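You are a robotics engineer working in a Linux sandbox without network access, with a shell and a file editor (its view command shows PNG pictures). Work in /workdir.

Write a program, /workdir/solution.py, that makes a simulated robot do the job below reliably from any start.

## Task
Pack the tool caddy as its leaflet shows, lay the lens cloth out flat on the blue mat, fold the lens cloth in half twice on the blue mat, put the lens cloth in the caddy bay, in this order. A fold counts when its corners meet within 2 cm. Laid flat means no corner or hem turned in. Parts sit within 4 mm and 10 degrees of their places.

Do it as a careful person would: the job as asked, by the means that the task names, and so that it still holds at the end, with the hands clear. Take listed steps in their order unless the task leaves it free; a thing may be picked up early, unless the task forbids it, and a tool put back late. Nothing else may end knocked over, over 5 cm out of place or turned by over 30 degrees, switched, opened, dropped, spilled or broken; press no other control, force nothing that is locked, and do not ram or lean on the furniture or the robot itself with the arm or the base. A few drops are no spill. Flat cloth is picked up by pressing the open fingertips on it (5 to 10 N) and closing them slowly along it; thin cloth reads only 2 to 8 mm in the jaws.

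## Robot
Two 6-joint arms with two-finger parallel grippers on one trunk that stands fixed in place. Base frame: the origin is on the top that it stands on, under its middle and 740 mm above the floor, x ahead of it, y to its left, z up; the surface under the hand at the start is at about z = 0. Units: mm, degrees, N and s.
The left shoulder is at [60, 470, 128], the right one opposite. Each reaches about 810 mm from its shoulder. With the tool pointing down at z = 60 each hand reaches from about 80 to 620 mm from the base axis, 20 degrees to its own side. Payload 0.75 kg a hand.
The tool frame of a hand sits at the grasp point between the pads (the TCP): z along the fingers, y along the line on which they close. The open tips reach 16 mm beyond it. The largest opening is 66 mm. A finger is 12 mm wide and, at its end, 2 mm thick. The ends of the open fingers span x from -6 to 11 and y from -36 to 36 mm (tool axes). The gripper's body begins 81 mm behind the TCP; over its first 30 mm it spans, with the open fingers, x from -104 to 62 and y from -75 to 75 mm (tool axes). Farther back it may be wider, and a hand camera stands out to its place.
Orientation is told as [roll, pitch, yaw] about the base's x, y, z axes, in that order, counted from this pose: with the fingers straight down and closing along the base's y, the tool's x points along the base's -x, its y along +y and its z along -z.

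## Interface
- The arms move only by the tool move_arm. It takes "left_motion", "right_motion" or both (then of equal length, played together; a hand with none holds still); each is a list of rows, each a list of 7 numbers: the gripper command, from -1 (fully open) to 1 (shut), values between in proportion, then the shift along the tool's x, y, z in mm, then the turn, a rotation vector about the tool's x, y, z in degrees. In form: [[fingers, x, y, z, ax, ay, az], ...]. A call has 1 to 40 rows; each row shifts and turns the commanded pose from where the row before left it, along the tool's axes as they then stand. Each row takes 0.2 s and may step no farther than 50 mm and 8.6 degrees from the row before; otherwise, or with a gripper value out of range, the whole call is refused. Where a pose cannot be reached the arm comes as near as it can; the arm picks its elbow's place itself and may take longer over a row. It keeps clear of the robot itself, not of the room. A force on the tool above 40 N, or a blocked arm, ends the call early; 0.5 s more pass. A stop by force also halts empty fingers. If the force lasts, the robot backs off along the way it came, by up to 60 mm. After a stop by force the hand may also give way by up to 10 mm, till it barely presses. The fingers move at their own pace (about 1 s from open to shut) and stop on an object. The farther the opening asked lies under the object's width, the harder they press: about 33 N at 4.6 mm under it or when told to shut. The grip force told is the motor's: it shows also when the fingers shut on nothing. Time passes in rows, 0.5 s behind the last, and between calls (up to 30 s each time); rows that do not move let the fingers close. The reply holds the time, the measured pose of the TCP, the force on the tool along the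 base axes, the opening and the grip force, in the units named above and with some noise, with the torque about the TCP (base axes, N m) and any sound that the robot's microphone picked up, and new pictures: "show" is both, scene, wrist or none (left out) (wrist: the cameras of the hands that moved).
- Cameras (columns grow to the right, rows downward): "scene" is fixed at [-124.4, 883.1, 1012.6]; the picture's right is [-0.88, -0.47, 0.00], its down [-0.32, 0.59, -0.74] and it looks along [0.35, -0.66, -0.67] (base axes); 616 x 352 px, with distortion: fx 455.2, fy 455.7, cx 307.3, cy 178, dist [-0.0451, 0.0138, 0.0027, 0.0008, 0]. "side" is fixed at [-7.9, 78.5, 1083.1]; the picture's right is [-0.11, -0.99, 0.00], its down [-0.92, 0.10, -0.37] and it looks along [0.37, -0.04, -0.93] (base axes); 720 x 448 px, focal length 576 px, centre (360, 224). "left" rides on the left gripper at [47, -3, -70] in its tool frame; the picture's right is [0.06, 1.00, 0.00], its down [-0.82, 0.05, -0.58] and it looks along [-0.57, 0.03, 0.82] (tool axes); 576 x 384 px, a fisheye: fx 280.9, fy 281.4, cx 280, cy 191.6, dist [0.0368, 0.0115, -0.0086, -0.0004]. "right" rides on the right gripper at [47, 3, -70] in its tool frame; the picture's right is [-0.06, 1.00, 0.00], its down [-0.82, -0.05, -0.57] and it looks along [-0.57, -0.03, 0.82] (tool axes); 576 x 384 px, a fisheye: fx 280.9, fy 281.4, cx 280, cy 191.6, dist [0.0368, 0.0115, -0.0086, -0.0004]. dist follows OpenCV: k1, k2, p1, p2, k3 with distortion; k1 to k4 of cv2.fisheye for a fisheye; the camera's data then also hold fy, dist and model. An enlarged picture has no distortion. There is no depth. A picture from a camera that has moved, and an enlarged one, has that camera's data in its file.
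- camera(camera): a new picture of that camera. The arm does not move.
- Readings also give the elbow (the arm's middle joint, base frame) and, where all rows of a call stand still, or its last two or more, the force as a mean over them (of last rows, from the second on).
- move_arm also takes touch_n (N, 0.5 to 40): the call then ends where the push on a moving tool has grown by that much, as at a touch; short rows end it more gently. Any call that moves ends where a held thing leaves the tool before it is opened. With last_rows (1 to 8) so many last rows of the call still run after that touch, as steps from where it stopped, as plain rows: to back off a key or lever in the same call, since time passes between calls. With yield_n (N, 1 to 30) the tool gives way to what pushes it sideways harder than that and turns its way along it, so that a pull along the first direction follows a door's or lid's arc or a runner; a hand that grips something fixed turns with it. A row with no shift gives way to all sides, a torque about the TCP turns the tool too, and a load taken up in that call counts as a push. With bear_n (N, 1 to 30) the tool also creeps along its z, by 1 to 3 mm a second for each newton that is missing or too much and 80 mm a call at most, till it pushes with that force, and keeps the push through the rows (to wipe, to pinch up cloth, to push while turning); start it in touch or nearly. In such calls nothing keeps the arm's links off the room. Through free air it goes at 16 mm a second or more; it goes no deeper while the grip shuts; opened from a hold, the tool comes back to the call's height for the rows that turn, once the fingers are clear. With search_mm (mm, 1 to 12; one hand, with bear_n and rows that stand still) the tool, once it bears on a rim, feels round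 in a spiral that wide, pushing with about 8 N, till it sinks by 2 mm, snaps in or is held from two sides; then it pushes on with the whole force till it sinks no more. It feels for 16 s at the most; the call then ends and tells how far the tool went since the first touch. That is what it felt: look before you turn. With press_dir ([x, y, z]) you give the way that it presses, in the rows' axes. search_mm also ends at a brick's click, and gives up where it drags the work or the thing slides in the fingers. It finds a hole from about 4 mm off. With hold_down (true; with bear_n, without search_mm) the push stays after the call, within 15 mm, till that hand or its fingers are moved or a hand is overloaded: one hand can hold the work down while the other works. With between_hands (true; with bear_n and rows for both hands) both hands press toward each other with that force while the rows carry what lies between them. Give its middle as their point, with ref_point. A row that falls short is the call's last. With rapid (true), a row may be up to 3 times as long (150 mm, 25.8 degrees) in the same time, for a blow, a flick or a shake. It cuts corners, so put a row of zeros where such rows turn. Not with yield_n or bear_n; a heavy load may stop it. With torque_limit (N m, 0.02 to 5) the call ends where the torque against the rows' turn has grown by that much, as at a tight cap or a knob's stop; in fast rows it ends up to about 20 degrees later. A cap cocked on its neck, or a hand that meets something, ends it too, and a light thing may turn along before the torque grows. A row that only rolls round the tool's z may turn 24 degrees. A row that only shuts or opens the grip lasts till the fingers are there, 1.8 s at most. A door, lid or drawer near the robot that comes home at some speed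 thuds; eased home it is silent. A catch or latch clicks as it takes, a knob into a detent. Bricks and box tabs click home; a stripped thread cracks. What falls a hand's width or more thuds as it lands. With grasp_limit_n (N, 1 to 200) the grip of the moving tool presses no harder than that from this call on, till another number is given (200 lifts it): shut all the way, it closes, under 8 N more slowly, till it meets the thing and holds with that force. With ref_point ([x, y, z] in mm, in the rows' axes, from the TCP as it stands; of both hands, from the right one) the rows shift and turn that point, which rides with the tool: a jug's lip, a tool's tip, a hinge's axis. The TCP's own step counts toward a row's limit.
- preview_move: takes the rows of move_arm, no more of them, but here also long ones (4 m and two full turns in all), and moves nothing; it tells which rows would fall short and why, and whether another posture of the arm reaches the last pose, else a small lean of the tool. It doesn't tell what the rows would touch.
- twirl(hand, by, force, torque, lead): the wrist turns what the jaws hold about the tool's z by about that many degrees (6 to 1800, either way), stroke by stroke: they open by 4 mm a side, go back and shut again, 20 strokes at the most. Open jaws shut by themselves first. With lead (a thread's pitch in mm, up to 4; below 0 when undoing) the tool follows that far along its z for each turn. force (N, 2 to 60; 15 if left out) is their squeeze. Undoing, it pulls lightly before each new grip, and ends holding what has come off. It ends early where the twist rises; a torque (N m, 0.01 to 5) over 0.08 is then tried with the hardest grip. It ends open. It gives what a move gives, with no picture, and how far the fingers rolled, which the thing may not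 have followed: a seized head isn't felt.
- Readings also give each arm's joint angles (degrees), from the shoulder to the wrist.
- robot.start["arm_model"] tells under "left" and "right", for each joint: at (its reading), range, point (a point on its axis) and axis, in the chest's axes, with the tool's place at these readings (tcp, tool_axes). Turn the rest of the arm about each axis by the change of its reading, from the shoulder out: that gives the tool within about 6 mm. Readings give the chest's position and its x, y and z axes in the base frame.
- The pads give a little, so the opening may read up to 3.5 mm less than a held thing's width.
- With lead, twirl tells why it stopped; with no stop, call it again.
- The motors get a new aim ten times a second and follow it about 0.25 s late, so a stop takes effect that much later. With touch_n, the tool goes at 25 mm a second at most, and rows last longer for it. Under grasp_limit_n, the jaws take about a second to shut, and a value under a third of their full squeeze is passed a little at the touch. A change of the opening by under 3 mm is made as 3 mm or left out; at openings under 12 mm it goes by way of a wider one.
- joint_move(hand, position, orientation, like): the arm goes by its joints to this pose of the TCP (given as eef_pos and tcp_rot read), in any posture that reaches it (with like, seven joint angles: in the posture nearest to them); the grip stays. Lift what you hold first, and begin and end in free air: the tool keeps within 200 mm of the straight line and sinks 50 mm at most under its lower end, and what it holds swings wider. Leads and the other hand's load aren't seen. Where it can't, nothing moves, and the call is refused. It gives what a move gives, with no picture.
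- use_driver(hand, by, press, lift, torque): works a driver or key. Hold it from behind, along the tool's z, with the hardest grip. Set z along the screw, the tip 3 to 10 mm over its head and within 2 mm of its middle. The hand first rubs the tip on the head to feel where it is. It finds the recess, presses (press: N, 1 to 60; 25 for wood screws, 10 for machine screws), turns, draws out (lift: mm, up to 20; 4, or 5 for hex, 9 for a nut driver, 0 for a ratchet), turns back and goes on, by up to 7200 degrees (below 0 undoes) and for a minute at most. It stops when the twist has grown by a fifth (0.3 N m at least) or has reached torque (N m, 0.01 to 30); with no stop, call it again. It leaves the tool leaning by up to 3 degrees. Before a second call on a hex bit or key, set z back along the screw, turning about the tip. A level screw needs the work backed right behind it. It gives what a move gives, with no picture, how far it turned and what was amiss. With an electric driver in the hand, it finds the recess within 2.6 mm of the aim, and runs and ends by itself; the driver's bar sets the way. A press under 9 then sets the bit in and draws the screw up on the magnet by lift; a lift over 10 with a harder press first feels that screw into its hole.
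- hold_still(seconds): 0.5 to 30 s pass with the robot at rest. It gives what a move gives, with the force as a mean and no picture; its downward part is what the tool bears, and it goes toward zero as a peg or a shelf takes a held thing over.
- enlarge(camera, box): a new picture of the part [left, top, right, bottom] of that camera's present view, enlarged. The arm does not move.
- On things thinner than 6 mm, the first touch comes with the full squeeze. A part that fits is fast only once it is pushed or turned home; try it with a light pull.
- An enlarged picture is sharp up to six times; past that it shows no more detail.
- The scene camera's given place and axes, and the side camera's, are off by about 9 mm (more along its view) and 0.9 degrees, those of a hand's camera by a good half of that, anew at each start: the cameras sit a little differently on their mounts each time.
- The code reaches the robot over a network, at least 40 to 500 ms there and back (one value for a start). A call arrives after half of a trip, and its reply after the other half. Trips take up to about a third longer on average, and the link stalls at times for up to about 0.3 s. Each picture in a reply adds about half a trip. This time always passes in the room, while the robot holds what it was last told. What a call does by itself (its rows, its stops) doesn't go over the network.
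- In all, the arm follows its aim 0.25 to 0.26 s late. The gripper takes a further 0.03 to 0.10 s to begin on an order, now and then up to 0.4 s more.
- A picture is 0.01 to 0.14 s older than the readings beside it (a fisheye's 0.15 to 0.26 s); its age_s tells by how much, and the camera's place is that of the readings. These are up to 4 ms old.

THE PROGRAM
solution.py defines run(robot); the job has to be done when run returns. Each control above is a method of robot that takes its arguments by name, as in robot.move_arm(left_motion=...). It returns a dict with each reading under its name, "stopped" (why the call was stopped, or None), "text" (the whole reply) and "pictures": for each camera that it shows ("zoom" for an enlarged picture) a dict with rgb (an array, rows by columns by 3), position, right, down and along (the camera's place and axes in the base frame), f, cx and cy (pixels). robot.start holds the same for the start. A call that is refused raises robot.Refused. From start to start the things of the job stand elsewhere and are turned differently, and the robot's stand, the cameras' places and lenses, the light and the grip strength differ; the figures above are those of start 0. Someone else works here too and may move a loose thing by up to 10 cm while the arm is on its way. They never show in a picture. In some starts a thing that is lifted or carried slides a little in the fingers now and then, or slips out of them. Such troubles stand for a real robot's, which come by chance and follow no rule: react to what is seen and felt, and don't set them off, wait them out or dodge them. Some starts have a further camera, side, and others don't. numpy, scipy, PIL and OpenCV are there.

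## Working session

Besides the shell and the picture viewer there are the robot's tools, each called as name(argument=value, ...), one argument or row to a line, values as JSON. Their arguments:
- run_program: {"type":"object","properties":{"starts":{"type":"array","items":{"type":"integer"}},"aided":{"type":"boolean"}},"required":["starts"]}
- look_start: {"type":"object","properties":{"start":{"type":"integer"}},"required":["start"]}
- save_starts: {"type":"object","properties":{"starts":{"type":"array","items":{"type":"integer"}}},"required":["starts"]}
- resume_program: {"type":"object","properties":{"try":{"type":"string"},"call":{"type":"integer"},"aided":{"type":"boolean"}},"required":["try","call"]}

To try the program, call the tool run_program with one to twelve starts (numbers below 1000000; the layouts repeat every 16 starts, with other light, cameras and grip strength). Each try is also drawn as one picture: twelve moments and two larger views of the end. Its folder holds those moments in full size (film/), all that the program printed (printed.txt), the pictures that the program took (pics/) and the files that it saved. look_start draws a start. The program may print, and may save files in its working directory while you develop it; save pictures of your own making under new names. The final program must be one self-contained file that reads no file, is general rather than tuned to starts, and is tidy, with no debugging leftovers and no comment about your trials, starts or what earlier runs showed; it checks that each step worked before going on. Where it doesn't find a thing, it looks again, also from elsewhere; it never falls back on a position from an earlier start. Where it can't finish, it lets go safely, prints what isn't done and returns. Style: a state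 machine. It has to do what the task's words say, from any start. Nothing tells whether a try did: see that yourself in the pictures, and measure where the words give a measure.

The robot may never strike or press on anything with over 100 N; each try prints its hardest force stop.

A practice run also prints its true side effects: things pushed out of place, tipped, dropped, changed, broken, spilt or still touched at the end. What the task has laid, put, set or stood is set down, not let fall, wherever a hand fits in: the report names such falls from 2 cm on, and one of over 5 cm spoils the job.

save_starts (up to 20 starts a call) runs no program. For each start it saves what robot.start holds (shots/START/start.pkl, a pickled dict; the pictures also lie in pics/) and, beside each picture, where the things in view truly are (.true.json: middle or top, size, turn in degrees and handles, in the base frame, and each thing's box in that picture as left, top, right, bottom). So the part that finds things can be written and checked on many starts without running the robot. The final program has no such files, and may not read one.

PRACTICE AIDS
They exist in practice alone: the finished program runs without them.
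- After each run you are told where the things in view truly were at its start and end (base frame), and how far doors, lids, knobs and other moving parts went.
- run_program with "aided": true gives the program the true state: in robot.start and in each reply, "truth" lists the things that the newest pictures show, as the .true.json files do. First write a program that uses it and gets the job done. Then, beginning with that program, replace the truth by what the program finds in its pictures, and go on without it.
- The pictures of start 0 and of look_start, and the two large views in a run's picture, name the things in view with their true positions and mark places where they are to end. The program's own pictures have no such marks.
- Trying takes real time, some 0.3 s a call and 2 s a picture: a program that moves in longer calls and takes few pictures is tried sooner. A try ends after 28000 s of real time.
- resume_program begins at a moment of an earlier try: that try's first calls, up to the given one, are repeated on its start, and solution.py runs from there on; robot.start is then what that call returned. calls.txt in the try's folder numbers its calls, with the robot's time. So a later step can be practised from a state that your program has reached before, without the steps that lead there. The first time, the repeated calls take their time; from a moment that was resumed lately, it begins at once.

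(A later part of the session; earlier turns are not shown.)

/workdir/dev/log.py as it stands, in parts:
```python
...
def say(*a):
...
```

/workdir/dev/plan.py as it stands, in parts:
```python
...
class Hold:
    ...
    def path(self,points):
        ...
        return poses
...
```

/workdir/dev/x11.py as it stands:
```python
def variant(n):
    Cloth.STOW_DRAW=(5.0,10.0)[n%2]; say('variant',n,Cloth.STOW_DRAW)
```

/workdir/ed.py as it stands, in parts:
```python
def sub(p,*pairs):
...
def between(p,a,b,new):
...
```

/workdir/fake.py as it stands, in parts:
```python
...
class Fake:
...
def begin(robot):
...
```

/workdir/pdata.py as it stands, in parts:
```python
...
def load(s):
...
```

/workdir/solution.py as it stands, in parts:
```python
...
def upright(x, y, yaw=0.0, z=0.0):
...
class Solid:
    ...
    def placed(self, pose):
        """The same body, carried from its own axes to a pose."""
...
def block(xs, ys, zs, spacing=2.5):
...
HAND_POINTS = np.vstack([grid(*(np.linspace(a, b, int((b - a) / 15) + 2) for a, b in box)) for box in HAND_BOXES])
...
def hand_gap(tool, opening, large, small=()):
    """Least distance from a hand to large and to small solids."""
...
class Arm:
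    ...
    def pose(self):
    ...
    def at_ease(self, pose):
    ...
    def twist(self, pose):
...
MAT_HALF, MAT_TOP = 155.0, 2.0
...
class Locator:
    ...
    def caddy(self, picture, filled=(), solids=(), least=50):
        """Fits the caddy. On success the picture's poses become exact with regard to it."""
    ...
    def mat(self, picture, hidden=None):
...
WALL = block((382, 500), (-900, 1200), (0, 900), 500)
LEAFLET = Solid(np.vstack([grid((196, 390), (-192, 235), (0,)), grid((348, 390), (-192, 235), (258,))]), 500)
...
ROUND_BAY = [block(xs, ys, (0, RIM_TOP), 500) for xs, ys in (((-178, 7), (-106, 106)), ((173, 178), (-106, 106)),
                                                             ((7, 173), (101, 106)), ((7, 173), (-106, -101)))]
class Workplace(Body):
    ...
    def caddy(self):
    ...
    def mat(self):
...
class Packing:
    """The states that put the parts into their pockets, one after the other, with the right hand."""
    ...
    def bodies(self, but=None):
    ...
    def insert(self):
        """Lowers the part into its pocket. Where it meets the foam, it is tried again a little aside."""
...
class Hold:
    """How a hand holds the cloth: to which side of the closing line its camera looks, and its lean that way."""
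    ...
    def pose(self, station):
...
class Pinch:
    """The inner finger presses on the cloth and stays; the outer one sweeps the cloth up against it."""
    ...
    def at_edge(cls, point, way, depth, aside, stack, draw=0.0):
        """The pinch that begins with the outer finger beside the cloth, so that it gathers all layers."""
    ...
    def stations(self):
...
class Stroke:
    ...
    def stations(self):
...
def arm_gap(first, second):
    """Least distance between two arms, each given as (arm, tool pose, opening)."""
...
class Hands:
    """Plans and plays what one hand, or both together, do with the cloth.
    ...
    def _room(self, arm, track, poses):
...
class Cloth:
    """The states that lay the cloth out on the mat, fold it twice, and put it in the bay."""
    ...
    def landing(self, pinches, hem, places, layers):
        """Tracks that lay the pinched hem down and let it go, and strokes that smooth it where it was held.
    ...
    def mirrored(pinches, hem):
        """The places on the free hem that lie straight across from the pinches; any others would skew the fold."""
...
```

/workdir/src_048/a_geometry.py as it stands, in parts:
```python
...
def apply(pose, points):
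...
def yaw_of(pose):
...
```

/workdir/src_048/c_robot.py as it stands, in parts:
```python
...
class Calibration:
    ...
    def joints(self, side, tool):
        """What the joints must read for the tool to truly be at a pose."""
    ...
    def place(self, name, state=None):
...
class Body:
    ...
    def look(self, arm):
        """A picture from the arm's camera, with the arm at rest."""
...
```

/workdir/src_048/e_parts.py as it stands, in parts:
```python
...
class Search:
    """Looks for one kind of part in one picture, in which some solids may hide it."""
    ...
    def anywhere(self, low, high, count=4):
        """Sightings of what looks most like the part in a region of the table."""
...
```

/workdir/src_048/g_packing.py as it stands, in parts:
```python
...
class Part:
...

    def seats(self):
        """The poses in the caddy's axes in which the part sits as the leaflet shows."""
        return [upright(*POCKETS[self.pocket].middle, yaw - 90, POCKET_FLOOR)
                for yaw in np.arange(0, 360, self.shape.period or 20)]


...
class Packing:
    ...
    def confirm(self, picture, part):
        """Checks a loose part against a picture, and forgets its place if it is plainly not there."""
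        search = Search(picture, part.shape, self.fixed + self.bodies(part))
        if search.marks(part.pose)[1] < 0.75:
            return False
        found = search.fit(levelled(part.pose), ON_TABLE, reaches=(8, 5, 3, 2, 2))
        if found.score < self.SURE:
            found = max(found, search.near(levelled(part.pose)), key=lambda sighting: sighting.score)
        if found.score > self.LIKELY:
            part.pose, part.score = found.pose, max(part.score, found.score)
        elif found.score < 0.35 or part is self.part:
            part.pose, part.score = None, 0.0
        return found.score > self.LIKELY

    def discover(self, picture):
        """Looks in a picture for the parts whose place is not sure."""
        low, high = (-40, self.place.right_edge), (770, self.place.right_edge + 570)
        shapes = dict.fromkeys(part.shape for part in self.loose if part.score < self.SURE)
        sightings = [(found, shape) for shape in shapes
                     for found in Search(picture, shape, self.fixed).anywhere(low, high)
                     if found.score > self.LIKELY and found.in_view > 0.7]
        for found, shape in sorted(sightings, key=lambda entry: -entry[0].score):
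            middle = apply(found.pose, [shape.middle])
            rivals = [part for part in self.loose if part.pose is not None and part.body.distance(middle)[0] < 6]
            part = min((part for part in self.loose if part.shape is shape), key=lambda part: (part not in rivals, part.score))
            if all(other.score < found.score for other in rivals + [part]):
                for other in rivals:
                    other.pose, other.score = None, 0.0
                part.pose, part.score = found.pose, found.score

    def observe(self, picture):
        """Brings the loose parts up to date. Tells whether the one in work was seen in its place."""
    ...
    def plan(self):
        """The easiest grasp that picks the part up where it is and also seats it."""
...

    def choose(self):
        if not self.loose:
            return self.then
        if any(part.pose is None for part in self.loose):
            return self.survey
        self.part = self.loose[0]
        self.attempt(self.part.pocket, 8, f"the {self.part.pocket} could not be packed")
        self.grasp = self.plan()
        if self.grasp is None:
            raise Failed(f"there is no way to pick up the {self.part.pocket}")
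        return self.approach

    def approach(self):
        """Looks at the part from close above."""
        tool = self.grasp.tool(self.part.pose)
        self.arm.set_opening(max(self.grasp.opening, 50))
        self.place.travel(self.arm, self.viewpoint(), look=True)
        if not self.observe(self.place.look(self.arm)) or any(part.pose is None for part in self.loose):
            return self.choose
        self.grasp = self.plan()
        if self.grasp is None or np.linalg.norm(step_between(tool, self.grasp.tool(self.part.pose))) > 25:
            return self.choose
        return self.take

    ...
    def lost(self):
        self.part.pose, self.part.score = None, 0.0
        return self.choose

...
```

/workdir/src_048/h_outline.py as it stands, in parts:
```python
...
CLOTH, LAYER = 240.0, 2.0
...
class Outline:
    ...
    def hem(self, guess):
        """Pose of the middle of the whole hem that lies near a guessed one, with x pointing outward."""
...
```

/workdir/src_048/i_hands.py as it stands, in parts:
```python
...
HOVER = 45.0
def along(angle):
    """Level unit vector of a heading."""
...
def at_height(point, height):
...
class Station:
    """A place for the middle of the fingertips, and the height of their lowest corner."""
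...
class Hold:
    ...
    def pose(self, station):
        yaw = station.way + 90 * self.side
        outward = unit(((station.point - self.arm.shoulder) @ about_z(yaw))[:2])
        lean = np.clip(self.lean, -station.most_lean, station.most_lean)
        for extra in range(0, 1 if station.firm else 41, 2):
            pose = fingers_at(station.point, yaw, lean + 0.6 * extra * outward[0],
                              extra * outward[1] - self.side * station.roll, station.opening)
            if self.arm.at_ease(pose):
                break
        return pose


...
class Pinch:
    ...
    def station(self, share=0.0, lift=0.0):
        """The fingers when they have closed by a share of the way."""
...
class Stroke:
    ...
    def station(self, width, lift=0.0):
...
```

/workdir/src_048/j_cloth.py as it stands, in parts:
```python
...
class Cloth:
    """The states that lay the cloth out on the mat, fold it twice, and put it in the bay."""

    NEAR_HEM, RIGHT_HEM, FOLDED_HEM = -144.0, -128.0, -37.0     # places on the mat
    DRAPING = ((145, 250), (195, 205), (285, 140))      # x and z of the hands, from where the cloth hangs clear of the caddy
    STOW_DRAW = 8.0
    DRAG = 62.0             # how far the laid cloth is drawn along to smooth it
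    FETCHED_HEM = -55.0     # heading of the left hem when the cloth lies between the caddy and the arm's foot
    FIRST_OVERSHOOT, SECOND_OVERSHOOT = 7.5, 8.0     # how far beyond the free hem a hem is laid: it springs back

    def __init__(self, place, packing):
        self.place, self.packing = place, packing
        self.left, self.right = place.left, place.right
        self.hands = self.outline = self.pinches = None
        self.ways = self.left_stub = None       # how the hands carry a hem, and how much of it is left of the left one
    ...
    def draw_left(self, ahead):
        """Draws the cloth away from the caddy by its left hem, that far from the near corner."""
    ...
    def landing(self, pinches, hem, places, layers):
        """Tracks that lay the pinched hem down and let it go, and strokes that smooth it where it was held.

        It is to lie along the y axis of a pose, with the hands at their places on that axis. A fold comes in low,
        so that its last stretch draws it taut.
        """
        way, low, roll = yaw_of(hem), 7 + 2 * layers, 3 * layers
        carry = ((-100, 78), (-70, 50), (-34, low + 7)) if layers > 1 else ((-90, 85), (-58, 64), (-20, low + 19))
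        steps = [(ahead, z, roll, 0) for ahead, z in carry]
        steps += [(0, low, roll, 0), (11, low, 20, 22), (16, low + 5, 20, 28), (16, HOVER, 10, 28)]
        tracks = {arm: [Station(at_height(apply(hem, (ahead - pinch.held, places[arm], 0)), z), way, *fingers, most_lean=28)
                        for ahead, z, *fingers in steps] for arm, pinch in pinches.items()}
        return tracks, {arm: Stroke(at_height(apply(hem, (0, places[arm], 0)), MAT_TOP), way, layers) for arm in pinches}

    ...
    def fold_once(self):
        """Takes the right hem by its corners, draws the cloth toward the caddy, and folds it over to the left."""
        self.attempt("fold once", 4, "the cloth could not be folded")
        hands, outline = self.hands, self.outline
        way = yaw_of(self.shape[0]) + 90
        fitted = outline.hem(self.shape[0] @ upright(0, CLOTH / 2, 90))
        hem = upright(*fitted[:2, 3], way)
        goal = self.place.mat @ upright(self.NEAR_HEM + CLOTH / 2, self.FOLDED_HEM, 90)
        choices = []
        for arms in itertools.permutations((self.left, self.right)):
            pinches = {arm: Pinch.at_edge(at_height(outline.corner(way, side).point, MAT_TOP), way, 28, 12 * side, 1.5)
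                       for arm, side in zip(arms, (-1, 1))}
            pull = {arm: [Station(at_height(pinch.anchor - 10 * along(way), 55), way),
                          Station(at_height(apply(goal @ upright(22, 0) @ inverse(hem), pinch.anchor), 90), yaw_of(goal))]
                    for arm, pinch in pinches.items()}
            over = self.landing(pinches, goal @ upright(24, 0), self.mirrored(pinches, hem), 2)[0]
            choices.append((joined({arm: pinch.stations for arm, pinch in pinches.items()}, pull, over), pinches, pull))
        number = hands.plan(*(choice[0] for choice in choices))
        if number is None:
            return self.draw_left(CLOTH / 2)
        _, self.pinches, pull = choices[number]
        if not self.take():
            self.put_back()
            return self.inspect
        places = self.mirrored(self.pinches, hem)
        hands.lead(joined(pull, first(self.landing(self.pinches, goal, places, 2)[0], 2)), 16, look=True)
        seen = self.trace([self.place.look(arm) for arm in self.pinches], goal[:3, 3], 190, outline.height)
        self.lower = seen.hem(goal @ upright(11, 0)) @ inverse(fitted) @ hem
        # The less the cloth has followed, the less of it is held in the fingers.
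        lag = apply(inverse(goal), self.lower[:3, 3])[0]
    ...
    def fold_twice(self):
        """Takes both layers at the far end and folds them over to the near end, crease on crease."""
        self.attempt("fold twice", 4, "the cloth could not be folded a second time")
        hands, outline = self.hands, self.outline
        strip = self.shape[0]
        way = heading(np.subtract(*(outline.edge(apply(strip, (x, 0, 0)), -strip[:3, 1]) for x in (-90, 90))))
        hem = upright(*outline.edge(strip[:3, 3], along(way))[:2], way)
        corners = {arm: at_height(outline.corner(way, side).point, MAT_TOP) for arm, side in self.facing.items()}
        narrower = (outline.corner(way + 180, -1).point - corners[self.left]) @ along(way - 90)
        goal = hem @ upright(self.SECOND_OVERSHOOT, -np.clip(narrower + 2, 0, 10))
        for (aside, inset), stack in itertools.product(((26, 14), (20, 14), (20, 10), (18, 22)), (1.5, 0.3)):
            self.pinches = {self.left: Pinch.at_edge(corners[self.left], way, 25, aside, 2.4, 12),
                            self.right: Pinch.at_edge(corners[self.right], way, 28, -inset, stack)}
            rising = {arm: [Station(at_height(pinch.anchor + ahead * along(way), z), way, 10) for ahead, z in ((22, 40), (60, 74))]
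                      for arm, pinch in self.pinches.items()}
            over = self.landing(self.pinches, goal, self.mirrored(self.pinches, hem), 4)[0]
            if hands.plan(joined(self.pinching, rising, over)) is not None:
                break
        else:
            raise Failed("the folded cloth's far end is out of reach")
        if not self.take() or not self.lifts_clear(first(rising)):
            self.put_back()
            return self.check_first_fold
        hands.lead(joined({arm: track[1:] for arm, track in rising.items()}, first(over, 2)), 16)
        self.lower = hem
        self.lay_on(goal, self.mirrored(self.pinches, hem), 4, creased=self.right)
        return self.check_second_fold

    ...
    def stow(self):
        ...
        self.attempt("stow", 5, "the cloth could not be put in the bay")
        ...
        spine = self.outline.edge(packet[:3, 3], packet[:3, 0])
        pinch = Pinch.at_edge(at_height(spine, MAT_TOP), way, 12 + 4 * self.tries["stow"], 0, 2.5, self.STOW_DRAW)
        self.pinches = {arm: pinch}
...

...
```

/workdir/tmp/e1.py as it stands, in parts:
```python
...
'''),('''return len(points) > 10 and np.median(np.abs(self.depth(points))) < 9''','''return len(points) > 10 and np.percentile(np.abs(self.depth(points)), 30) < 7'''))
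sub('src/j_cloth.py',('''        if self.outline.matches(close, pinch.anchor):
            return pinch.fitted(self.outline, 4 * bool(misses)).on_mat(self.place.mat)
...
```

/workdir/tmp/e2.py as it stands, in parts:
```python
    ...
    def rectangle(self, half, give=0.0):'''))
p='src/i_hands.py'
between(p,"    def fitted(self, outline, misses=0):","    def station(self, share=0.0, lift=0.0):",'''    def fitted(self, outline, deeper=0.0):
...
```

```bash
cd /workdir && cat > tmp/ed1.py <<'EOF'
from ed import *
sub('src/j_cloth.py',
('''        way, low, roll = yaw_of(hem), 7 + 2 * layers, 3 * layers
        carry = ((-100, 78), (-70, 50), (-34, low + 7)) if layers > 1 else ((-90, 85), (-58, 64), (-20, low + 19))
        steps = [(ahead, z, roll, 0) for ahead, z in carry]
        steps += [(0, low, roll, 0), (11, low, 20, 22), (16, low + 5, 20, 28), (16, HOVER, 10, 28)]
        tracks = {arm: [Station(at_height(apply(hem, (ahead - pinch.held, places[arm], 0)), z), way, *fingers, most_lean=28)
                        for ahead, z, *fingers in steps] for arm, pinch in pinches.items()}
        return tracks,''',
'''        way, low, tracks = yaw_of(hem), 7 + 2 * layers, {}
        carry = ((-100, 78), (-70, 50), (-34, low + 7)) if layers > 1 else ((-90, 85), (-58, 64), (-20, low + 19))
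        for arm, pinch in pinches.items():
            if (hem[:3, 3] - arm.shoulder) @ along(way) < 0:
                rolls = -self.TRAIL * np.array([0.5, 0.8, 1, 1])
                letting_go = [(4, low, rolls[-1], 12), (36, low + 2, rolls[-1], 12), (44, HOVER, rolls[-2], 12)]
            else:
                rolls = [3 * layers] * 4
                letting_go = [(11, low, 20, 22), (16, low + 5, 20, 28), (16, HOVER, 10, 28)]
            steps = [(ahead, z, roll, 0) for (ahead, z), roll in zip(carry + ((0, low),), rolls)] + letting_go
            tracks[arm] = [Station(at_height(apply(hem, (ahead - pinch.held, places[arm], 0)), z), way, *fingers, most_lean=28)
                           for ahead, z, *fingers in steps]
        return tracks,'''),
('''    STOW_DRAW = 8.0
''','''    TRAIL = 45.0
'''),
('2.5, self.STOW_DRAW)','2.5, 7)'),
('Station(at_height(pinch.anchor + ahead * along(way), z), way, 10) for','Station(at_height(pinch.anchor + ahead * along(way), z), way) for'))
sub('src/g_packing.py',
('''        if found.score > self.LIKELY:
            part.pose, part.score = found.pose, max(part.score, found.score)
        elif found.score < 0.35 or part is self.part:
            part.pose, part.score = None, 0.0
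        return found.score > self.LIKELY
''','''        score = found.score if found.in_view > 0.4 else 0.0     # else the fit has slid onto another part
        if score > self.LIKELY:
            part.pose, part.score = found.pose, max(part.score, score)
        elif score < 0.35 or part is self.part:
            part.forget()
        return score > self.LIKELY
'''),
('''                for other in rivals:
                    other.pose, other.score = None, 0.0
''','''                for other in rivals:
                    other.forget()
'''),
('''        self.part.pose, self.part.score = None, 0.0
''','''        self.part.forget()
'''),
('''    def seats(self):
''','''    def forget(self):
        self.pose, self.score = None, 0.0

    def seats(self):
'''),
('''        sightings = [(found, shape) for shape in shapes
                     for found in Search(picture, shape, self.fixed).anywhere(low, high)
''','''        sure = [part for part in self.loose if part.score > self.SURE]
        sightings = [(found, shape) for shape in shapes
                     for found in Search(picture, shape, self.fixed + [part.body for part in sure if part.shape is shape]).anywhere(low, high)
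'''),
('''        if not self.observe(self.place.look(self.arm)) or any(part.pose is None for part in self.loose):
            return self.choose
''','''        seen = self.observe(self.place.look(self.arm))
        if not seen and self.part.pose is not None:
            for part in self.loose:
                part.forget()
        if any(part.pose is None for part in self.loose) or not seen:
            return self.choose
'''))
EOF
PYTHONPATH=.:$PYTHONPATH python3 tmp/ed1.py; grep -h "seen False" -A1 runs/04[678]_start*/say.txt | grep approach | cut -c1-60 | sort | uniq -c | sort -rn | head -20
```

```text
      1 [99] approach right battery at [ 636.8 -437.4    0.6] yaw -8
      1 [98] approach right battery at [ 636.8 -437.4    0.6] yaw -8
      1 [97] approach right battery at [ 636.8 -437.4    0.6] yaw -8
      1 [96] approach right battery at [ 636.8 -437.4    0.6] yaw -8
      1 [95] approach right battery at [ 636.8 -437.4    0.6] yaw -8
      1 [94] approach right battery at [ 636.8 -437.4    0.6] yaw -8
      1 [93] approach right battery at [ 636.8 -437.4    0.6] yaw -8
      1 [61] approach tip cleaner  t=195 cpu=0.2
      1 [32] approach black spool at [ 702.5 -551.1    2. ] yaw 0 le
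      1 [145] approach tip pack at [ 732.4 -609.3   -0.7] yaw 166 le
      1 [117] approach multimeter  t=350 cpu=0.3
      1 [107] approach left battery at [ 662.8 -505.2    1.2] yaw -1
      1 [100] approach right battery at [ 636.8 -437.4    0.6] yaw -
```

```bash
cd /workdir && cat > tmp/ed2.py <<'EOF'
from ed import *
sub('src/g_packing.py',
('''        seen = self.observe(self.place.look(self.arm))
        if not seen and self.part.pose is not None:
            for part in self.loose:
                part.forget()
        if any(part.pose is None for part in self.loose) or not seen:
            return self.choose
''','''        if not self.observe(self.place.look(self.arm)) or any(part.pose is None for part in self.loose):
            return self.choose if self.tries[self.part.pocket] % 3 else self.start_afresh
'''),
('''    def choose(self):
''','''    def start_afresh(self):
        for part in self.loose:
            part.forget()
        return self.survey

    def choose(self):
'''),
('''        shapes = dict.fromkeys(part.shape for part in self.loose if part.score < self.SURE)
        sure = [part for part in self.loose if part.score > self.SURE]
        sightings = [(found, shape) for shape in shapes
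                     for found in Search(picture, shape, self.fixed + [part.body for part in sure if part.shape is shape]).anywhere(low, high)
''','''        known_twins = {part.shape: [twin.body for twin in self.loose if twin.shape is part.shape and twin.score > self.SURE]
                       for part in self.loose if part.score < self.SURE}
        sightings = [(found, shape) for shape, twins in known_twins.items()
                     for found in Search(picture, shape, self.fixed + twins).anywhere(low, high)
'''))
sub('src/j_cloth.py',
('''        number = hands.plan(*(choice[0] for choice in choices))
        if number is None:
            return self.draw_left(CLOTH / 2)
        _, self.pinches, pull = choices[number]
''','''        choice = next((choice for choice in choices if hands.plan(choice[0]) is not None), None)
        if choice is None:
            return self.draw_left(CLOTH / 2)
        _, self.pinches, pull = choice
'''),
('itertools.permutations((self.left, self.right)):\n            pinches','itertools.permutations((self.right, self.left)):\n            pinches'))
EOF
PYTHONPATH=.:$PYTHONPATH python3 tmp/ed2.py; echo "def variant(n): pass" > dev/x11.py; cat dev/x10.py | head -30; python3 build.py dev/log.py dev/why.py dev/full.py dev/x10.py dev/var.py dev/x11.py && time python3 dryc.py 0 1 7 && for s in 0 1 7; do grep -v why tmp/dry$s.txt | awk '/>> fold_once/{p=1} p' | grep "plan\|FAIL\|rror\|lead" | cut -c1-110 | head -14; done
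```

```text
def corner_near(w,p):
    t=true_cloth(w)
    return '' if t is None else ' '.join(ints(q) for q in t[0] if np.linalg.norm(q-p)<45)
spy(Hands,'smooth',lambda h,r,s:say('    stroke layers',s.layers,'end',ints(s.end),'|',corner_near(h.place,s.end)))
spy(Cloth,'lifts_clear',lambda c,r,*a:say('    lifts clear',r))
def nudge2(h,start,shift,f=Hands.nudge):
    f(h,start,shift); say('    nudge',ints(start),ints(shift),'tip',*[ints(a.tip) for a in h.holds],'|',cloth_line(h.place))
Hands.nudge=nudge2
spy(Cloth,'worst_miss',lambda c,r,*a:say('    miss',ints(r[1]),'at',ints(r[0]),'lower',ints(c.lower[:2,3]),'%.1f'%yaw_of(c.lower)))
===== 0
FAILED the folded cloth's far end is out of reach
{} 188
===== 1
FAILED the folded cloth's far end is out of reach
{} 187
===== 7
FAILED the folded cloth's far end is out of reach
{} 203
[31]   plan 0 [('r', -1, 4), ('l', -1, 0)]
[34]     lead r 238,72,48 o37.0 F0,0,0 l 454,71,48 o37.0 F0,0,0 | 203,-391,1 212,-504,1 451,-471,1 439,-394,1 
[39]     lead r 238,90,18 o1.8 F0,0,0 l 455,89,18 o1.8 F0,0,0 | 203,-391,1 212,-504,1 451,-471,1 439,-394,1 op
[40]     lead r 237,55,50 o1.8 F0,0,0 l 455,55,50 o1.8 F0,0,0 | 203,-391,1 212,-504,1 451,-471,1 439,-394,1 op
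[41]     lead r 237,132,11 o1.8 F0,0,0 l 455,133,11 o1.8 F0,0,0 | 203,-391,1 212,-504,1 451,-471,1 439,-394,1 
[42]     lead r 237,148,50 o28.0 F0,0,0 l 455,177,49 o12.0 F0,0,0 | 203,-391,1 212,-504,1 451,-471,1 439,-394,
[43]   plan None False
[43]   plan 0 [('l', -1, 0)]
[46]     lead l 237,110,50 o12.0 F0,0,0 | 203,-391,1 212,-504,1 451,-471,1 439,-394,1 open 0.42 top 40
[51]     lead l 237,137,50 o66.0 F0,0,0 | 203,-391,1 212,-504,1 451,-471,1 439,-394,1 open 0.42 top 40
[51]   plan 0 [('l', -1, 0)]
[53]     lead l 455,111,50 o12.0 F0,0,0 | 203,-391,1 212,-504,1 451,-471,1 439,-394,1 open 0.42 top 40
[58]     lead l 455,138,50 o66.0 F0,0,0 | 203,-391,1 212,-504,1 451,-471,1 439,-394,1 open 0.42 top 40
[60]   plan None False
[31]   plan None False
[31]   plan 0 [('l', -1, -12), ('r', -1, 4)]
[34]     lead l 238,-29,49 o37.0 F0,0,0 r 454,-28,49 o37.0 F0,0,0 | 179,-535,1 191,-646,1 429,-610,1 415,-529,
[39]     lead l 237,-11,19 o1.8 F0,0,0 r 454,-10,18 o1.8 F0,0,0 | 179,-535,1 191,-646,1 429,-610,1 415,-529,1 
[40]     lead l 237,-45,51 o1.8 F0,0,0 r 455,-45,50 o1.8 F0,0,0 | 179,-535,1 191,-646,1 429,-610,1 415,-529,1 
[41]     lead l 237,33,12 o1.8 F0,0,0 r 455,32,12 o1.8 F0,0,0 | 179,-535,1 191,-646,1 429,-610,1 415,-529,1 op
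[42]     lead l 237,77,50 o12.0 F0,0,0 r 455,48,51 o28.0 F0,0,0 | 179,-535,1 191,-646,1 429,-610,1 415,-529,1 
[43]   plan 0 [('l', -1, 0)]
[46]     lead l 237,11,50 o12.0 F0,0,0 | 179,-535,1 191,-646,1 429,-610,1 415,-529,1 open 0.42 top 31
[51]     lead l 237,38,50 o66.0 F0,0,0 | 179,-535,1 191,-646,1 429,-610,1 415,-529,1 open 0.42 top 31
[51]   plan 0 [('l', -1, 20)]
[53]     lead l 455,10,51 o12.0 F0,0,0 | 179,-535,1 191,-646,1 429,-610,1 415,-529,1 open 0.42 top 31
[58]     lead l 455,37,52 o66.0 F0,0,0 | 179,-535,1 191,-646,1 429,-610,1 415,-529,1 open 0.42 top 31
[60]   plan None False
[33]   plan 0 [('r', -1, 4), ('l', -1, 12)]
[36]     lead r 238,22,48 o37.0 F0,0,0 l 454,21,48 o37.0 F0,0,0 | 261,-452,1 260,-566,1 501,-552,1 495,-473,1 
[41]     lead r 238,40,18 o1.8 F0,0,0 l 455,39,19 o1.8 F0,0,0 | 261,-452,1 260,-566,1 501,-552,1 495,-473,1 op
[42]     lead r 237,5,50 o1.8 F0,0,0 l 455,5,51 o1.8 F0,0,0 | 261,-452,1 260,-566,1 501,-552,1 495,-473,1 open
[43]     lead r 237,82,11 o1.8 F0,0,0 l 455,83,12 o1.8 F0,0,0 | 261,-452,1 260,-566,1 501,-552,1 495,-473,1 op
[44]     lead r 237,98,48 o28.0 F0,0,0 l 455,127,50 o12.0 F0,0,0 | 261,-452,1 260,-566,1 501,-552,1 495,-473,1
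[45]   plan 0 [('r', 1, -8)]
[48]     lead r 237,60,50 o12.0 F0,0,0 | 261,-452,1 260,-566,1 501,-552,1 495,-473,1 open 0.42 top 41
[53]     lead r 237,87,50 o66.0 F0,0,0 | 261,-452,1 260,-566,1 501,-552,1 495,-473,1 open 0.42 top 41
[53]   plan None False
[53]   plan 0 [('l', -1, 4)]
[56]     lead l 455,61,50 o12.0 F0,0,0 | 261,-452,1 260,-566,1 501,-552,1 495,-473,1 open 0.42 top 41
[61]     lead l 455,88,50 o66.0 F0,0,0 | 261,-452,1 260,-566,1 501,-552,1 495,-473,1 open 0.42 top 41
[63]   plan None False
real	0m54.065s
user	0m54.069s
sys	0m0.152s
```

```bash
cd /workdir && cat > tmp/trail.py <<'EOF'
import sys; sys.path.insert(0,'.')
from fake import *
import fake
from solution import *
for s in (1,7,0):
    w=fake.begin(Fake(s)); w.backdrop=[x.placed(w.caddy) for x in (LEAFLET,WALL)]; w.right_edge=w.caddy[1,3]-470
    p=Packing(w,None); c=Cloth(w,p)
    for part in p.parts: part.packed,part.pose=True,w.caddy@part.seats()[0]
    h=Hands(w,w.furniture+[s.placed(w.caddy) for s in ROUND_BAY]+[block((-200,200),(MAT_HALF+15,500),(0,12),500).placed(w.mat)],p.bodies())
    y=w.mat[1,3]-37
    print('mat',y+37)
    for rl,rr in ((-45,-45),(-35,-35),(-45,0),(-55,0),(-45,-25),(-35,12)):
      out=[]
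      for ll,lr in ((-16,-16),(-20,-20),(-28,-12),(-12,-24),(-8,-28)):
        rs=[];P=[]
        for arm,side,lean,roll,yy in ((w.left,-1,ll,rl,y-26),(w.right,1,lr,rr,y-104)):
            st=Station(np.array([255.,yy,15]),180,roll,0,most_lean=28); pose=Hold(arm,side,lean).pose(st); P.append((arm,pose,0))
            rs.append('%d/%d/%d'%(arm.at_ease(pose) and abs(arm.twist(pose))<163,apply(pose,HAND_POINTS)[:,2].min(),hand_gap(pose,0,h.large,h.small)))
        out.append(' '.join(rs)+' g%d'%arm_gap(*P))
      print((rl,rr),' | '.join(out))
EOF
python3 tmp/trail.py
```

```text
mat 90.0
(-45, -45) 1/22/76 1/22/1 g9 | 1/19/80 0/-24/-20 g42 | 0/-29/37 1/24/3 g55 | 1/24/70 0/-27/-24 g40 | 1/26/64 0/-30/-23 g40
(-35, -35) 1/42/76 1/42/4 g9 | 1/39/80 1/39/3 g21 | 0/-16/47 1/44/6 g54 | 1/44/70 1/35/1 g13 | 1/47/64 0/-16/-25 g41
(-45, 0) 1/22/76 1/78/12 g31 | 1/19/80 1/70/10 g34 | 0/-29/37 1/87/13 g56 | 1/24/70 1/60/4 g32 | 1/26/64 1/51/0 g32
(-55, 0) 0/-36/55 1/78/12 g54 | 0/-38/52 1/70/10 g62 | 0/-41/35 1/87/13 g57 | 1/4/70 1/60/4 g37 | 1/6/64 1/51/0 g38
(-45, -25) 1/22/76 0/55/6 g11 | 1/19/80 0/50/5 g20 | 0/-29/37 0/56/7 g58 | 1/24/70 0/45/4 g13 | 1/26/64 1/36/3 g14
(-35, 12) 1/42/76 1/71/10 g31 | 1/39/80 1/63/8 g36 | 0/-16/47 1/80/11 g56 | 1/44/70 1/54/1 g34 | 1/47/64 1/45/-4 g34
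mat 140.0
(-45, -45) 1/22/76 1/22/1 g9 | 0/-26/52 1/19/-1 g53 | 0/-31/40 1/24/3 g54 | 1/24/70 0/-25/-23 g40 | 1/26/64 0/-28/-23 g41
(-35, -35) 1/42/76 1/42/4 g9 | 1/39/80 1/39/3 g21 | 0/-18/45 1/44/6 g54 | 1/44/70 1/35/1 g13 | 1/47/64 1/29/0 g16
(-45, 0) 1/22/76 1/78/12 g31 | 0/-26/52 1/70/10 g58 | 0/-31/40 1/87/13 g56 | 1/24/70 1/60/4 g32 | 1/26/64 1/51/0 g32
(-55, 0) 0/-38/56 1/78/12 g54 | 0/-40/52 1/70/10 g63 | 0/-43/34 1/87/13 g57 | 0/-36/60 1/60/4 g64 | 1/6/64 1/51/0 g38
(-45, -25) 1/22/76 0/52/5 g12 | 0/-26/52 0/47/4 g50 | 0/-31/40 0/52/5 g58 | 1/24/70 0/42/3 g14 | 1/26/64 0/36/3 g14
(-35, 12) 1/42/76 1/71/10 g31 | 1/39/80 1/63/8 g36 | 0/-18/45 1/80/11 g56 | 1/44/70 1/54/1 g34 | 1/47/64 1/45/-4 g34
mat 190.0
(-45, -45) 0/-26/56 1/22/1 g41 | 0/-28/53 1/19/-1 g52 | 0/-33/38 1/24/3 g54 | 1/24/70 1/17/-3 g13 | 1/26/64 0/-27/-23 g41
(-35, -35) 1/42/76 1/42/4 g9 | 1/39/80 1/39/3 g21 | 0/-20/46 0/44/6 g53 | 1/44/70 1/35/1 g13 | 1/47/64 1/29/0 g16
(-45, 0) 0/-26/56 1/78/12 g50 | 0/-28/53 1/70/10 g58 | 0/-33/38 1/87/13 g55 | 1/24/70 1/60/4 g32 | 1/26/64 1/51/0 g32
(-55, 0) 0/-40/56 1/78/12 g55 | 0/-42/53 1/70/10 g63 | 0/-45/36 1/87/13 g57 | 0/-39/60 1/60/4 g66 | 0/-38/66 1/51/0 g65
(-45, -25) 0/-26/56 0/44/3 g44 | 0/-28/53 0/41/3 g50 | 0/-33/38 0/48/4 g58 | 1/24/70 0/36/2 g17 | 1/26/64 0/30/1 g17
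(-35, 12) 1/42/76 1/71/10 g31 | 1/39/80 1/63/8 g36 | 0/-20/46 1/80/11 g55 | 1/44/70 1/54/1 g34 | 1/47/64 1/45/-4 g34
```

```bash
cd /workdir && cat > tmp/ed3.py <<'EOF'
from ed import *
sub('src/j_cloth.py',
('''            if (hem[:3, 3] - arm.shoulder) @ along(way) < 0:
                rolls = -self.TRAIL * np.array([0.5, 0.8, 1, 1])
''','''            if arm is self.left and layers > 1:
                rolls, most_lean = -self.TRAIL * np.array([0.5, 0.8, 1, 1]), 8
'''),
('''                rolls = [3 * layers] * 4
''','''                rolls, most_lean = [3 * layers] * 4, 28
'''),
('way, *fingers, most_lean=28)\n                           for ahead','way, *fingers, most_lean=most_lean)\n                           for ahead'),
('TRAIL = 45.0','TRAIL = 50.0'))
EOF
PYTHONPATH=.:$PYTHONPATH python3 tmp/ed3.py;  python3 build.py dev/log.py dev/why.py dev/full.py dev/x10.py dev/var.py dev/x11.py && time python3 dryc.py 0 1 7 && for s in 0 1 7; do grep -v why tmp/dry$s.txt | awk '/>> fold_twice/{p=1} p' | grep "plan\|FAIL\|rror" | cut -c1-110 | head -3; done
```

```text
===== 0
{} 311
===== 1
{} 330
===== 7
{} 328
[60]   plan None False
[60]   plan None False
[60]   plan 0 [('l', 1, 36), ('r', -1, 32)]
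[61]   plan None False
[61]   plan None False
[61]   plan 0 [('l', 1, 20), ('r', 1, -24)]
[63]   plan None False
[63]   plan None False
[63]   plan 0 [('l', 1, 20), ('r', 1, -24)]
real	0m28.742s
user	0m28.807s
sys	0m0.156s
```

```bash
cd /workdir && cat > tmp/trail2.py <<'EOF'
import sys; sys.path.insert(0,'.')
from fake import *
import fake
from solution import *
for s in (1,0):
    w=fake.begin(Fake(s)); w.backdrop=[x.placed(w.caddy) for x in (LEAFLET,WALL)]; w.right_edge=w.caddy[1,3]-470
    p=Packing(w,None); c=Cloth(w,p)
    for part in p.parts: part.packed,part.pose=True,w.caddy@part.seats()[0]
    h=Hands(w,w.furniture+[s.placed(w.caddy) for s in ROUND_BAY]+[block((-200,200),(MAT_HALF+15,500),(0,12),500).placed(w.mat)],p.bodies())
    y=w.mat[1,3]-37
    print('mat',y+37)
    pin={w.left:Pinch.at_edge(np.array([468,y,2.]),180,25,26,2.4,12),w.right:Pinch.at_edge(np.array([468,y-119,2.]),180,28,-14,1.5)}
    hem=upright(226,y-60,180); T=c.landing(pin,hem,c.mirrored(pin,hem),4)[0]
    for ml in (8,12,16,20):
     for lr in (-20,):
      out=[]
      for a,b in zip(T[w.left],T[w.right]):
        a=replace(a,most_lean=ml); P=[(w.left,Hold(w.left,-1,-20).pose(a),a.opening),(w.right,Hold(w.right,1,lr).pose(b),b.opening)]
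        out.append('%d%d/%d/%d'%(w.left.at_ease(P[0][1]),w.right.at_ease(P[1][1]),h._room(w.right,[b],[P[1][1]]),arm_gap(*P)))
      print(ml,lr,' '.join(out), w.calibration.joints('left',P[0][1]).round())
EOF
python3 tmp/trail2.py; grep -n "def at_ease" -A12 src/c_robot.py
```

```text
mat 90.0
8 -20 11/43/15 11/31/28 11/18/32 11/13/32 11/12/32 11/14/50 11/29/41 [-91.  24. 105.  62.  60. 145.]
12 -20 11/43/17 11/31/32 11/18/34 11/13/34 11/12/34 11/14/50 11/29/42 [-91.  22. 109.  66.  56. 142.]
16 -20 11/43/19 11/31/37 11/18/37 11/13/37 11/12/38 11/14/51 11/29/43 [-90.  21. 113.  70.  52. 138.]
20 -20 11/43/20 11/31/38 01/18/68 01/13/66 01/12/65 01/14/67 11/29/44 [-90.  19. 116.  76.  48. 133.]
mat 190.0
8 -20 11/43/15 11/31/28 11/18/32 11/13/32 11/12/32 11/14/50 11/29/41 [-91.  10. 129.  67.  56. 135.]
12 -20 11/43/17 11/31/32 01/18/66 01/13/65 01/12/65 11/14/50 11/29/42 [-91.   9. 132.  72.  52. 131.]
16 -20 11/43/19 11/31/37 01/18/69 01/13/67 01/12/67 01/14/67 11/29/43 [-90.   7. 135.  77.  49. 127.]
20 -20 11/43/20 11/31/38 01/18/69 01/13/69 01/12/69 01/14/67 01/29/63 [-87.  13. 153. 134.  63.  84.]
258:    def at_ease(self, pose):
259-        return self.stretch(pose) < FULL_STRETCH and self.reaches(pose)
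260-
261-    def foot_gap(self, pose, opening):
262-        """About how much nearer to its own foot the arm would still let the hand come."""
263-        balls = apply(pose, np.array([(0, 20 + opening / 2, -32), (0, -20 - opening / 2, -32), (-10, 0, -180)]))
264-        offsets = balls - level([self.shoulder] * 3, 0) - np.minimum(balls[:, 2:], 45) * UP
265-        return (np.linalg.norm(offsets, axis=1) - (138, 138, 212)).min()
266-
267-    def eased(self, pose):
268-        """The pose, leaning outward or inward about the fingertips as far as it takes to reach it."""
269-        tip = apply(pose, TIP)
270-        axis = np.cross(unit((tip - self.shoulder) * (1, 1, 0)), UP)
```

```bash
cd /workdir && cat >> tmp/trail2.py <<'EOF'
    for ml in (8,12,16):
      for side,lean in ((-1,-20),(1,20)):
        print(ml,side,[ (int(w.left.twist(Hold(w.left,side,lean).pose(replace(a,most_lean=ml)))),int(w.left.at_ease(Hold(w.left,side,lean).pose(replace(a,most_lean=ml))))) for a in T[w.left]], int(w.left.twist(Hold(w.left,side,lean).pose(pin[w.left].station()))))
EOF
python3 tmp/trail2.py | grep "\[("; sed -n 225,257p src/c_robot.py
```

```text
8 -1 [(-162, 1), (167, 1), (145, 1), (141, 1), (142, 1), (141, 1), (145, 1)] -125
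8 1 [(17, 1), (-11, 1), (-33, 1), (-36, 1), (-36, 1), (-37, 1), (-33, 1)] 53
12 -1 [(-161, 1), (165, 1), (141, 1), (137, 1), (138, 1), (137, 1), (141, 1)] -125
12 1 [(18, 1), (-13, 1), (-37, 1), (-41, 1), (-40, 1), (-41, 1), (-37, 1)] 53
16 -1 [(-159, 1), (162, 1), (135, 1), (132, 1), (133, 1), (132, 1), (137, 1)] -125
16 1 [(20, 1), (-16, 1), (-42, 1), (-46, 1), (-45, 1), (-46, 1), (-41, 1)] 53
8 -1 [(-158, 1), (160, 1), (132, 1), (128, 1), (129, 1), (128, 1), (134, 1)] -112
8 1 [(20, 1), (-18, 1), (-46, 1), (-49, 1), (-49, 1), (-50, 1), (-44, 1)] 66
12 -1 [(-155, 1), (157, 1), (87, 0), (85, 0), (86, 0), (124, 1), (131, 1)] -112
12 1 [(23, 1), (-21, 1), (-91, 0), (-93, 0), (-92, 0), (-54, 1), (-47, 1)] 66
16 -1 [(-151, 1), (153, 1), (84, 0), (81, 0), (82, 0), (82, 0), (126, 1)] -112
16 1 [(27, 1), (-25, 1), (-94, 0), (-97, 0), (-96, 0), (-96, 0), (-52, 1)] 66
        self.robot, self.calibration, self.side = robot, calibration, side
        self.shoulder = calibration.shoulder[side]
        self.friction = Friction()
        self.grip = -1.0
        self.read(robot.start)
        self.lose_aim()

    def read(self, reply):
        self.joints = backward(self.shoulder, read_pose(reply, self.side))
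        self.opening = reply[self.side + "_grip_width"]
        self.squeeze = reply[self.side + "_grip_force"]
        self.force = np.array(reply.get(self.side + "_mean force") or reply[self.side + "_force"])

    @property
    def pose(self):
        return self.calibration.tool(self.side, self.joints)

    @property
    def tip(self):
        return apply(self.pose, TIP)

    @property
    def solids(self):
        return hand_solids(self.pose, self.opening)

    def reaches(self, pose):
        joints = self.calibration.joints(self.side, pose)
        return bool((joints >= JOINT_LOW).all() and (joints <= JOINT_HIGH).all())

    def stretch(self, pose):
        """Distance from the shoulder to the wrist."""
        return np.linalg.norm(pose[:3, 3] - HAND_LENGTH * pose[:3, 2] - self.shoulder)
```

```bash
cd /workdir && cat > tmp/trail3.py <<'EOF'
import sys; sys.path.insert(0,'.')
from fake import *
import fake
from solution import *
for s in (1,7,0):
    w=fake.begin(Fake(s)); w.backdrop=[x.placed(w.caddy) for x in (LEAFLET,WALL)]; w.right_edge=w.caddy[1,3]-470
    p=Packing(w,None); c=Cloth(w,p)
    for part in p.parts: part.packed,part.pose=True,w.caddy@part.seats()[0]
    h=Hands(w,w.furniture+[s.placed(w.caddy) for s in ROUND_BAY]+[block((-200,200),(MAT_HALF+15,500),(0,12),500).placed(w.mat)],p.bodies())
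    y=w.mat[1,3]-37
    print('mat',y+37)
    pin={w.left:Pinch.at_edge(np.array([468,y,2.]),180,25,26,2.4,12),w.right:Pinch.at_edge(np.array([468,y-119,2.]),180,28,-14,1.5)}
    hem=upright(226,y-60,180); T=c.landing(pin,hem,c.mirrored(pin,hem),4)[0]
    for ll,sr,lr in ((20,1,-24),(24,1,-24),(28,1,-20),(28,1,-28),(32,-1,32)):
      out=[]
      for a,b in zip(pin[w.left].stations[:2]+T[w.left],pin[w.right].stations[:2]+T[w.right]):
        if a.roll<0: a=replace(a,most_lean=28+0.4*a.roll)
        P=[(w.left,Hold(w.left,1,ll).pose(a),a.opening),(w.right,Hold(w.right,sr,lr).pose(b),b.opening)]
        out.append('%d%d/%d/%d'%(w.left.at_ease(P[0][1]),w.right.at_ease(P[1][1]),h._room(w.right,[b],[P[1][1]]),arm_gap(*P)))
      print(ll,lr,' '.join(out))
EOF
python3 tmp/trail3.py
```

```text
mat 90.0
20 -24 11/8/3 11/8/1 11/43/21 11/31/10 11/11/16 11/7/16 11/6/25 11/9/41 11/24/28
24 -24 11/8/13 11/8/11 11/43/21 11/31/10 11/11/16 11/7/16 11/6/25 11/9/41 11/24/28
28 -20 11/9/15 11/9/14 11/43/16 11/31/6 11/18/15 11/13/15 11/12/24 11/14/40 11/29/27
28 -28 11/6/30 11/6/29 11/43/25 11/28/16 11/5/18 11/0/18 11/3/27 11/9/42 11/21/29
32 32 11/8/-1 11/7/-1 11/44/15 11/32/11 11/18/18 11/15/18 11/11/27 11/15/42 11/29/29
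mat 140.0
20 -24 11/8/3 11/8/1 11/43/21 11/31/10 11/11/16 11/7/16 11/6/25 11/9/41 11/24/28
24 -24 11/8/13 11/8/11 11/43/21 11/31/10 11/11/16 11/7/16 11/6/25 11/9/41 11/24/28
28 -20 11/9/15 11/9/14 11/43/16 11/31/6 11/18/15 11/13/15 11/12/24 11/14/40 11/29/27
28 -28 11/6/30 11/6/29 11/43/25 11/28/16 11/5/18 11/0/18 11/3/27 11/9/42 11/21/29
32 32 11/8/-1 11/7/-1 11/44/15 11/32/11 11/18/18 11/15/18 11/11/27 11/15/42 11/29/29
mat 190.0
20 -24 10/8/3 10/8/1 11/43/21 11/31/10 11/11/16 11/7/16 11/6/25 11/9/41 11/24/28
24 -24 10/8/13 10/8/11 11/43/21 11/31/10 11/11/16 11/7/16 11/6/25 11/9/41 11/24/28
28 -20 10/9/15 10/9/14 11/43/16 11/31/6 11/18/15 11/13/15 11/12/24 11/14/40 11/29/27
28 -28 11/6/30 11/6/29 11/43/25 11/28/16 11/5/18 11/0/18 11/3/27 11/9/42 11/21/29
32 32 11/8/-1 11/7/-1 11/44/15 11/32/11 11/18/18 11/15/18 11/11/27 11/15/42 11/29/29
```

```bash
cd /workdir && cat > tmp/ed4.py <<'EOF'
from ed import *
between('src/j_cloth.py','        way, low, tracks = yaw_of(hem)','        return tracks, {arm: Stroke','''        way, low, tracks = yaw_of(hem), 7 + 2 * layers, {}
        carry = ((-100, 78), (-70, 50), (-34, low + 7)) if layers > 1 else ((-90, 85), (-58, 64), (-20, low + 19))
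        for arm, pinch in pinches.items():
            if arm is self.left and layers > 1:
                steps = [(ahead, z, -share * self.TRAIL, 0, lean)
                         for (ahead, z), share, lean in zip(carry + ((0, low),), (0.4, 0.8, 1, 1), (28, 18, 10, 8))]
                steps += [(ahead, z, -self.TRAIL, 12, 8) for ahead, z in ((4, low), (36, low + 2), (44, HOVER))]
            else:
                steps = [(ahead, z, 3 * layers, 0, 28) for ahead, z in carry + ((0, low),)]
                steps += [(11, low, 20, 22, 28), (16, low + 5, 20, 28, 28), (16, HOVER, 10, 28, 28)]
            tracks[arm] = [Station(at_height(apply(hem, (ahead - pinch.held, places[arm], 0)), z), way, roll, opening, most_lean=lean)
                           for ahead, z, roll, opening, lean in steps]
''')
EOF
cat ed.py; PYTHONPATH=.:$PYTHONPATH python3 tmp/ed4.py; sed -n '/def landing/,/def lay_on/p' src/j_cloth.py | tail -8 | cut -c1-100;  python3 build.py dev/log.py dev/why.py dev/full.py dev/x10.py dev/var.py dev/x11.py && time python3 dryc.py 0 1 7 && for s in 0 1 7; do grep -v why tmp/dry$s.txt | awk '/>> fold_twice/{p=1} p' | grep "plan\|FAIL\|rror" | cut -c1-110 | head -3; done
```

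```text
def sub(p,*pairs):
    s=open(p).read()
    for a,b in pairs:
        assert s.count(a)==1,(p,a,s.count(a)); s=s.replace(a,b)
    open(p,'w').write(s)
def between(p,a,b,new):
    s=open(p).read(); i=s.index(a); j=s.index(b,i) if b else len(s)
    open(p,'w').write(s[:i]+new+s[j:])
            else:
                steps = [(ahead, z, 3 * layers, 0, 28) for ahead, z in carry + ((0, low),)]
                steps += [(11, low, 20, 22, 28), (16, low + 5, 20, 28, 28), (16, HOVER, 10, 28, 28)]
            tracks[arm] = [Station(at_height(apply(hem, (ahead - pinch.held, places[arm], 0)), z), w
                           for ahead, z, roll, opening, lean in steps]
        return tracks, {arm: Stroke(at_height(apply(hem, (0, places[arm], 0)), MAT_TOP), way, layers

    def lay_on(self, hem, places, layers, creased=None):
===== 0
FAILED the folded cloth's far end is out of reach
{} 188
===== 1
{} 327
===== 7
{} 326
[60]   plan None False
[60]   plan None False
[60]   plan None False
[61]   plan 0 [('l', 1, 24), ('r', 1, -24)]
[74]   plan 0 [('l', 1, 0)]
[84]   plan 0 [('r', -1, 0)]
[63]   plan 0 [('l', 1, 24), ('r', 1, -24)]
[76]   plan 0 [('l', 1, 0)]
[86]   plan 0 [('r', -1, 8)]
real	0m30.421s
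user	0m30.525s
sys	0m0.112s
```

```bash
cd /workdir && cat > tmp/ed5.py <<'EOF'
from ed import *
sub('src/j_cloth.py',('(28, 18, 10, 8))]','(24, 16, 8, 8))]'))
sub('src/i_hands.py',('for extra in range(0, 1 if station.firm else 41, 2):','for extra in sorted(range(-16, 41, 2), key=abs)[:1 if station.firm else None]:'))
EOF
PYTHONPATH=.:$PYTHONPATH python3 tmp/ed5.py;  python3 build.py dev/log.py dev/why.py dev/full.py dev/x10.py dev/var.py dev/x11.py && time python3 dryc.py 0 1 7 && for s in 0 1 7; do grep -v why tmp/dry$s.txt | awk '/>> fold_twice/{p=1} p' | grep "plan\|FAIL\|rror" | cut -c1-110 | head -3; done
```

```text
===== 0
{} 309
===== 1
{} 327
===== 7
{} 326
[60]   plan 0 [('l', 1, 40), ('r', -1, 32)]
[73]   plan 0 [('l', 1, 0)]
[83]   plan 0 [('r', -1, 20)]
[61]   plan 0 [('l', 1, 24), ('r', 1, -24)]
[74]   plan 0 [('l', 1, 0)]
[84]   plan 0 [('r', -1, 0)]
[63]   plan 0 [('l', 1, 24), ('r', 1, -24)]
[76]   plan 0 [('l', 1, 0)]
[86]   plan 0 [('r', -1, 8)]
real	0m13.719s
user	0m13.774s
sys	0m0.156s
```

```bash
cd /workdir && cat > tmp/jam.py <<'EOF'
import sys,re,glob,pic
for run in sorted(glob.glob('runs/04[78]_start*')):
    txt=[l for l in open(run+'/say.txt') if 'why' not in l]; calls=pic.load(run)[1]; st=''; out=[]
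    for l in txt:
        if '>>' in l: st=l.split()[-1]
        if ' pinch ' in l and st!='lift':
            n=int(re.match(r'\[(\d+)\]',l).group(1)); arms=re.findall(r'([lr]) at',l)
            for a in arms:
                side={'l':'left','r':'right'}[a]; o=[calls[k][2][side+'_grip_width'] for k in (n-2,n-1)]
                if max(o)>4.3 or st=='fold_twice' and a=='l': out.append('%s %s %.1f>%.1f'%(st[-5:],a,*o))
    print(run[5:],'; '.join(out))
EOF
PYTHONPATH=.:$PYTHONPATH python3 tmp/jam.py
```

```text
047_start80 twice l 4.0>4.0
047_start81 twice l 1.8>1.8; twice l 2.9>1.9; twice l 2.2>2.2
047_start82 twice l 3.1>3.1; twice l 8.5>8.2; stow r 4.8>3.2
047_start83 twice l 2.2>2.1
047_start84 twice l 2.0>2.0
047_start85 _over l 16.6>1.6; _over r 18.1>0.0; twice l 2.5>2.5
047_start86 twice l 2.6>2.5; twice l 2.6>2.5; stow r 7.2>6.8
047_start87 twice l 3.8>3.8; stow r 7.4>1.6
047_start88 twice l 1.6>1.6; twice l 2.7>2.7
047_start89 _once r 8.7>8.4; twice l 2.3>2.3; twice l 1.7>1.7; twice l 2.0>2.0; twice l 1.7>1.7
047_start90 twice l 1.8>1.8
047_start91 _over l 26.0>1.4; _over r 22.7>1.6; twice l 1.6>1.6; twice r 6.4>1.4; twice l 3.0>2.9
048_start101 twice l 3.5>2.7; twice r 9.4>9.0
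048_start102 twice l 4.1>2.0; stow r 5.0>2.0
048_start103 _over l 23.6>1.5; _over r 12.5>1.9; twice l 8.7>8.4; twice l 2.7>2.7
048_start116 twice l 4.8>3.7
048_start92 twice l 3.2>3.2
048_start93 twice l 7.9>7.9; twice l 8.6>8.6; twice l 2.9>2.9; stow r 5.4>4.7
048_start94 
048_start95 _over l 8.7>2.0; twice l 2.4>2.4; stow r 4.8>4.1
048_start96 _over l 6.7>1.6; _over r 7.8>7.8; twice l 3.1>2.2
048_start97 twice l 2.4>2.4; stow r 4.8>2.2
048_start98 twice l 3.1>3.1
048_start99 twice l 1.7>1.7; twice r 4.8>1.7
```

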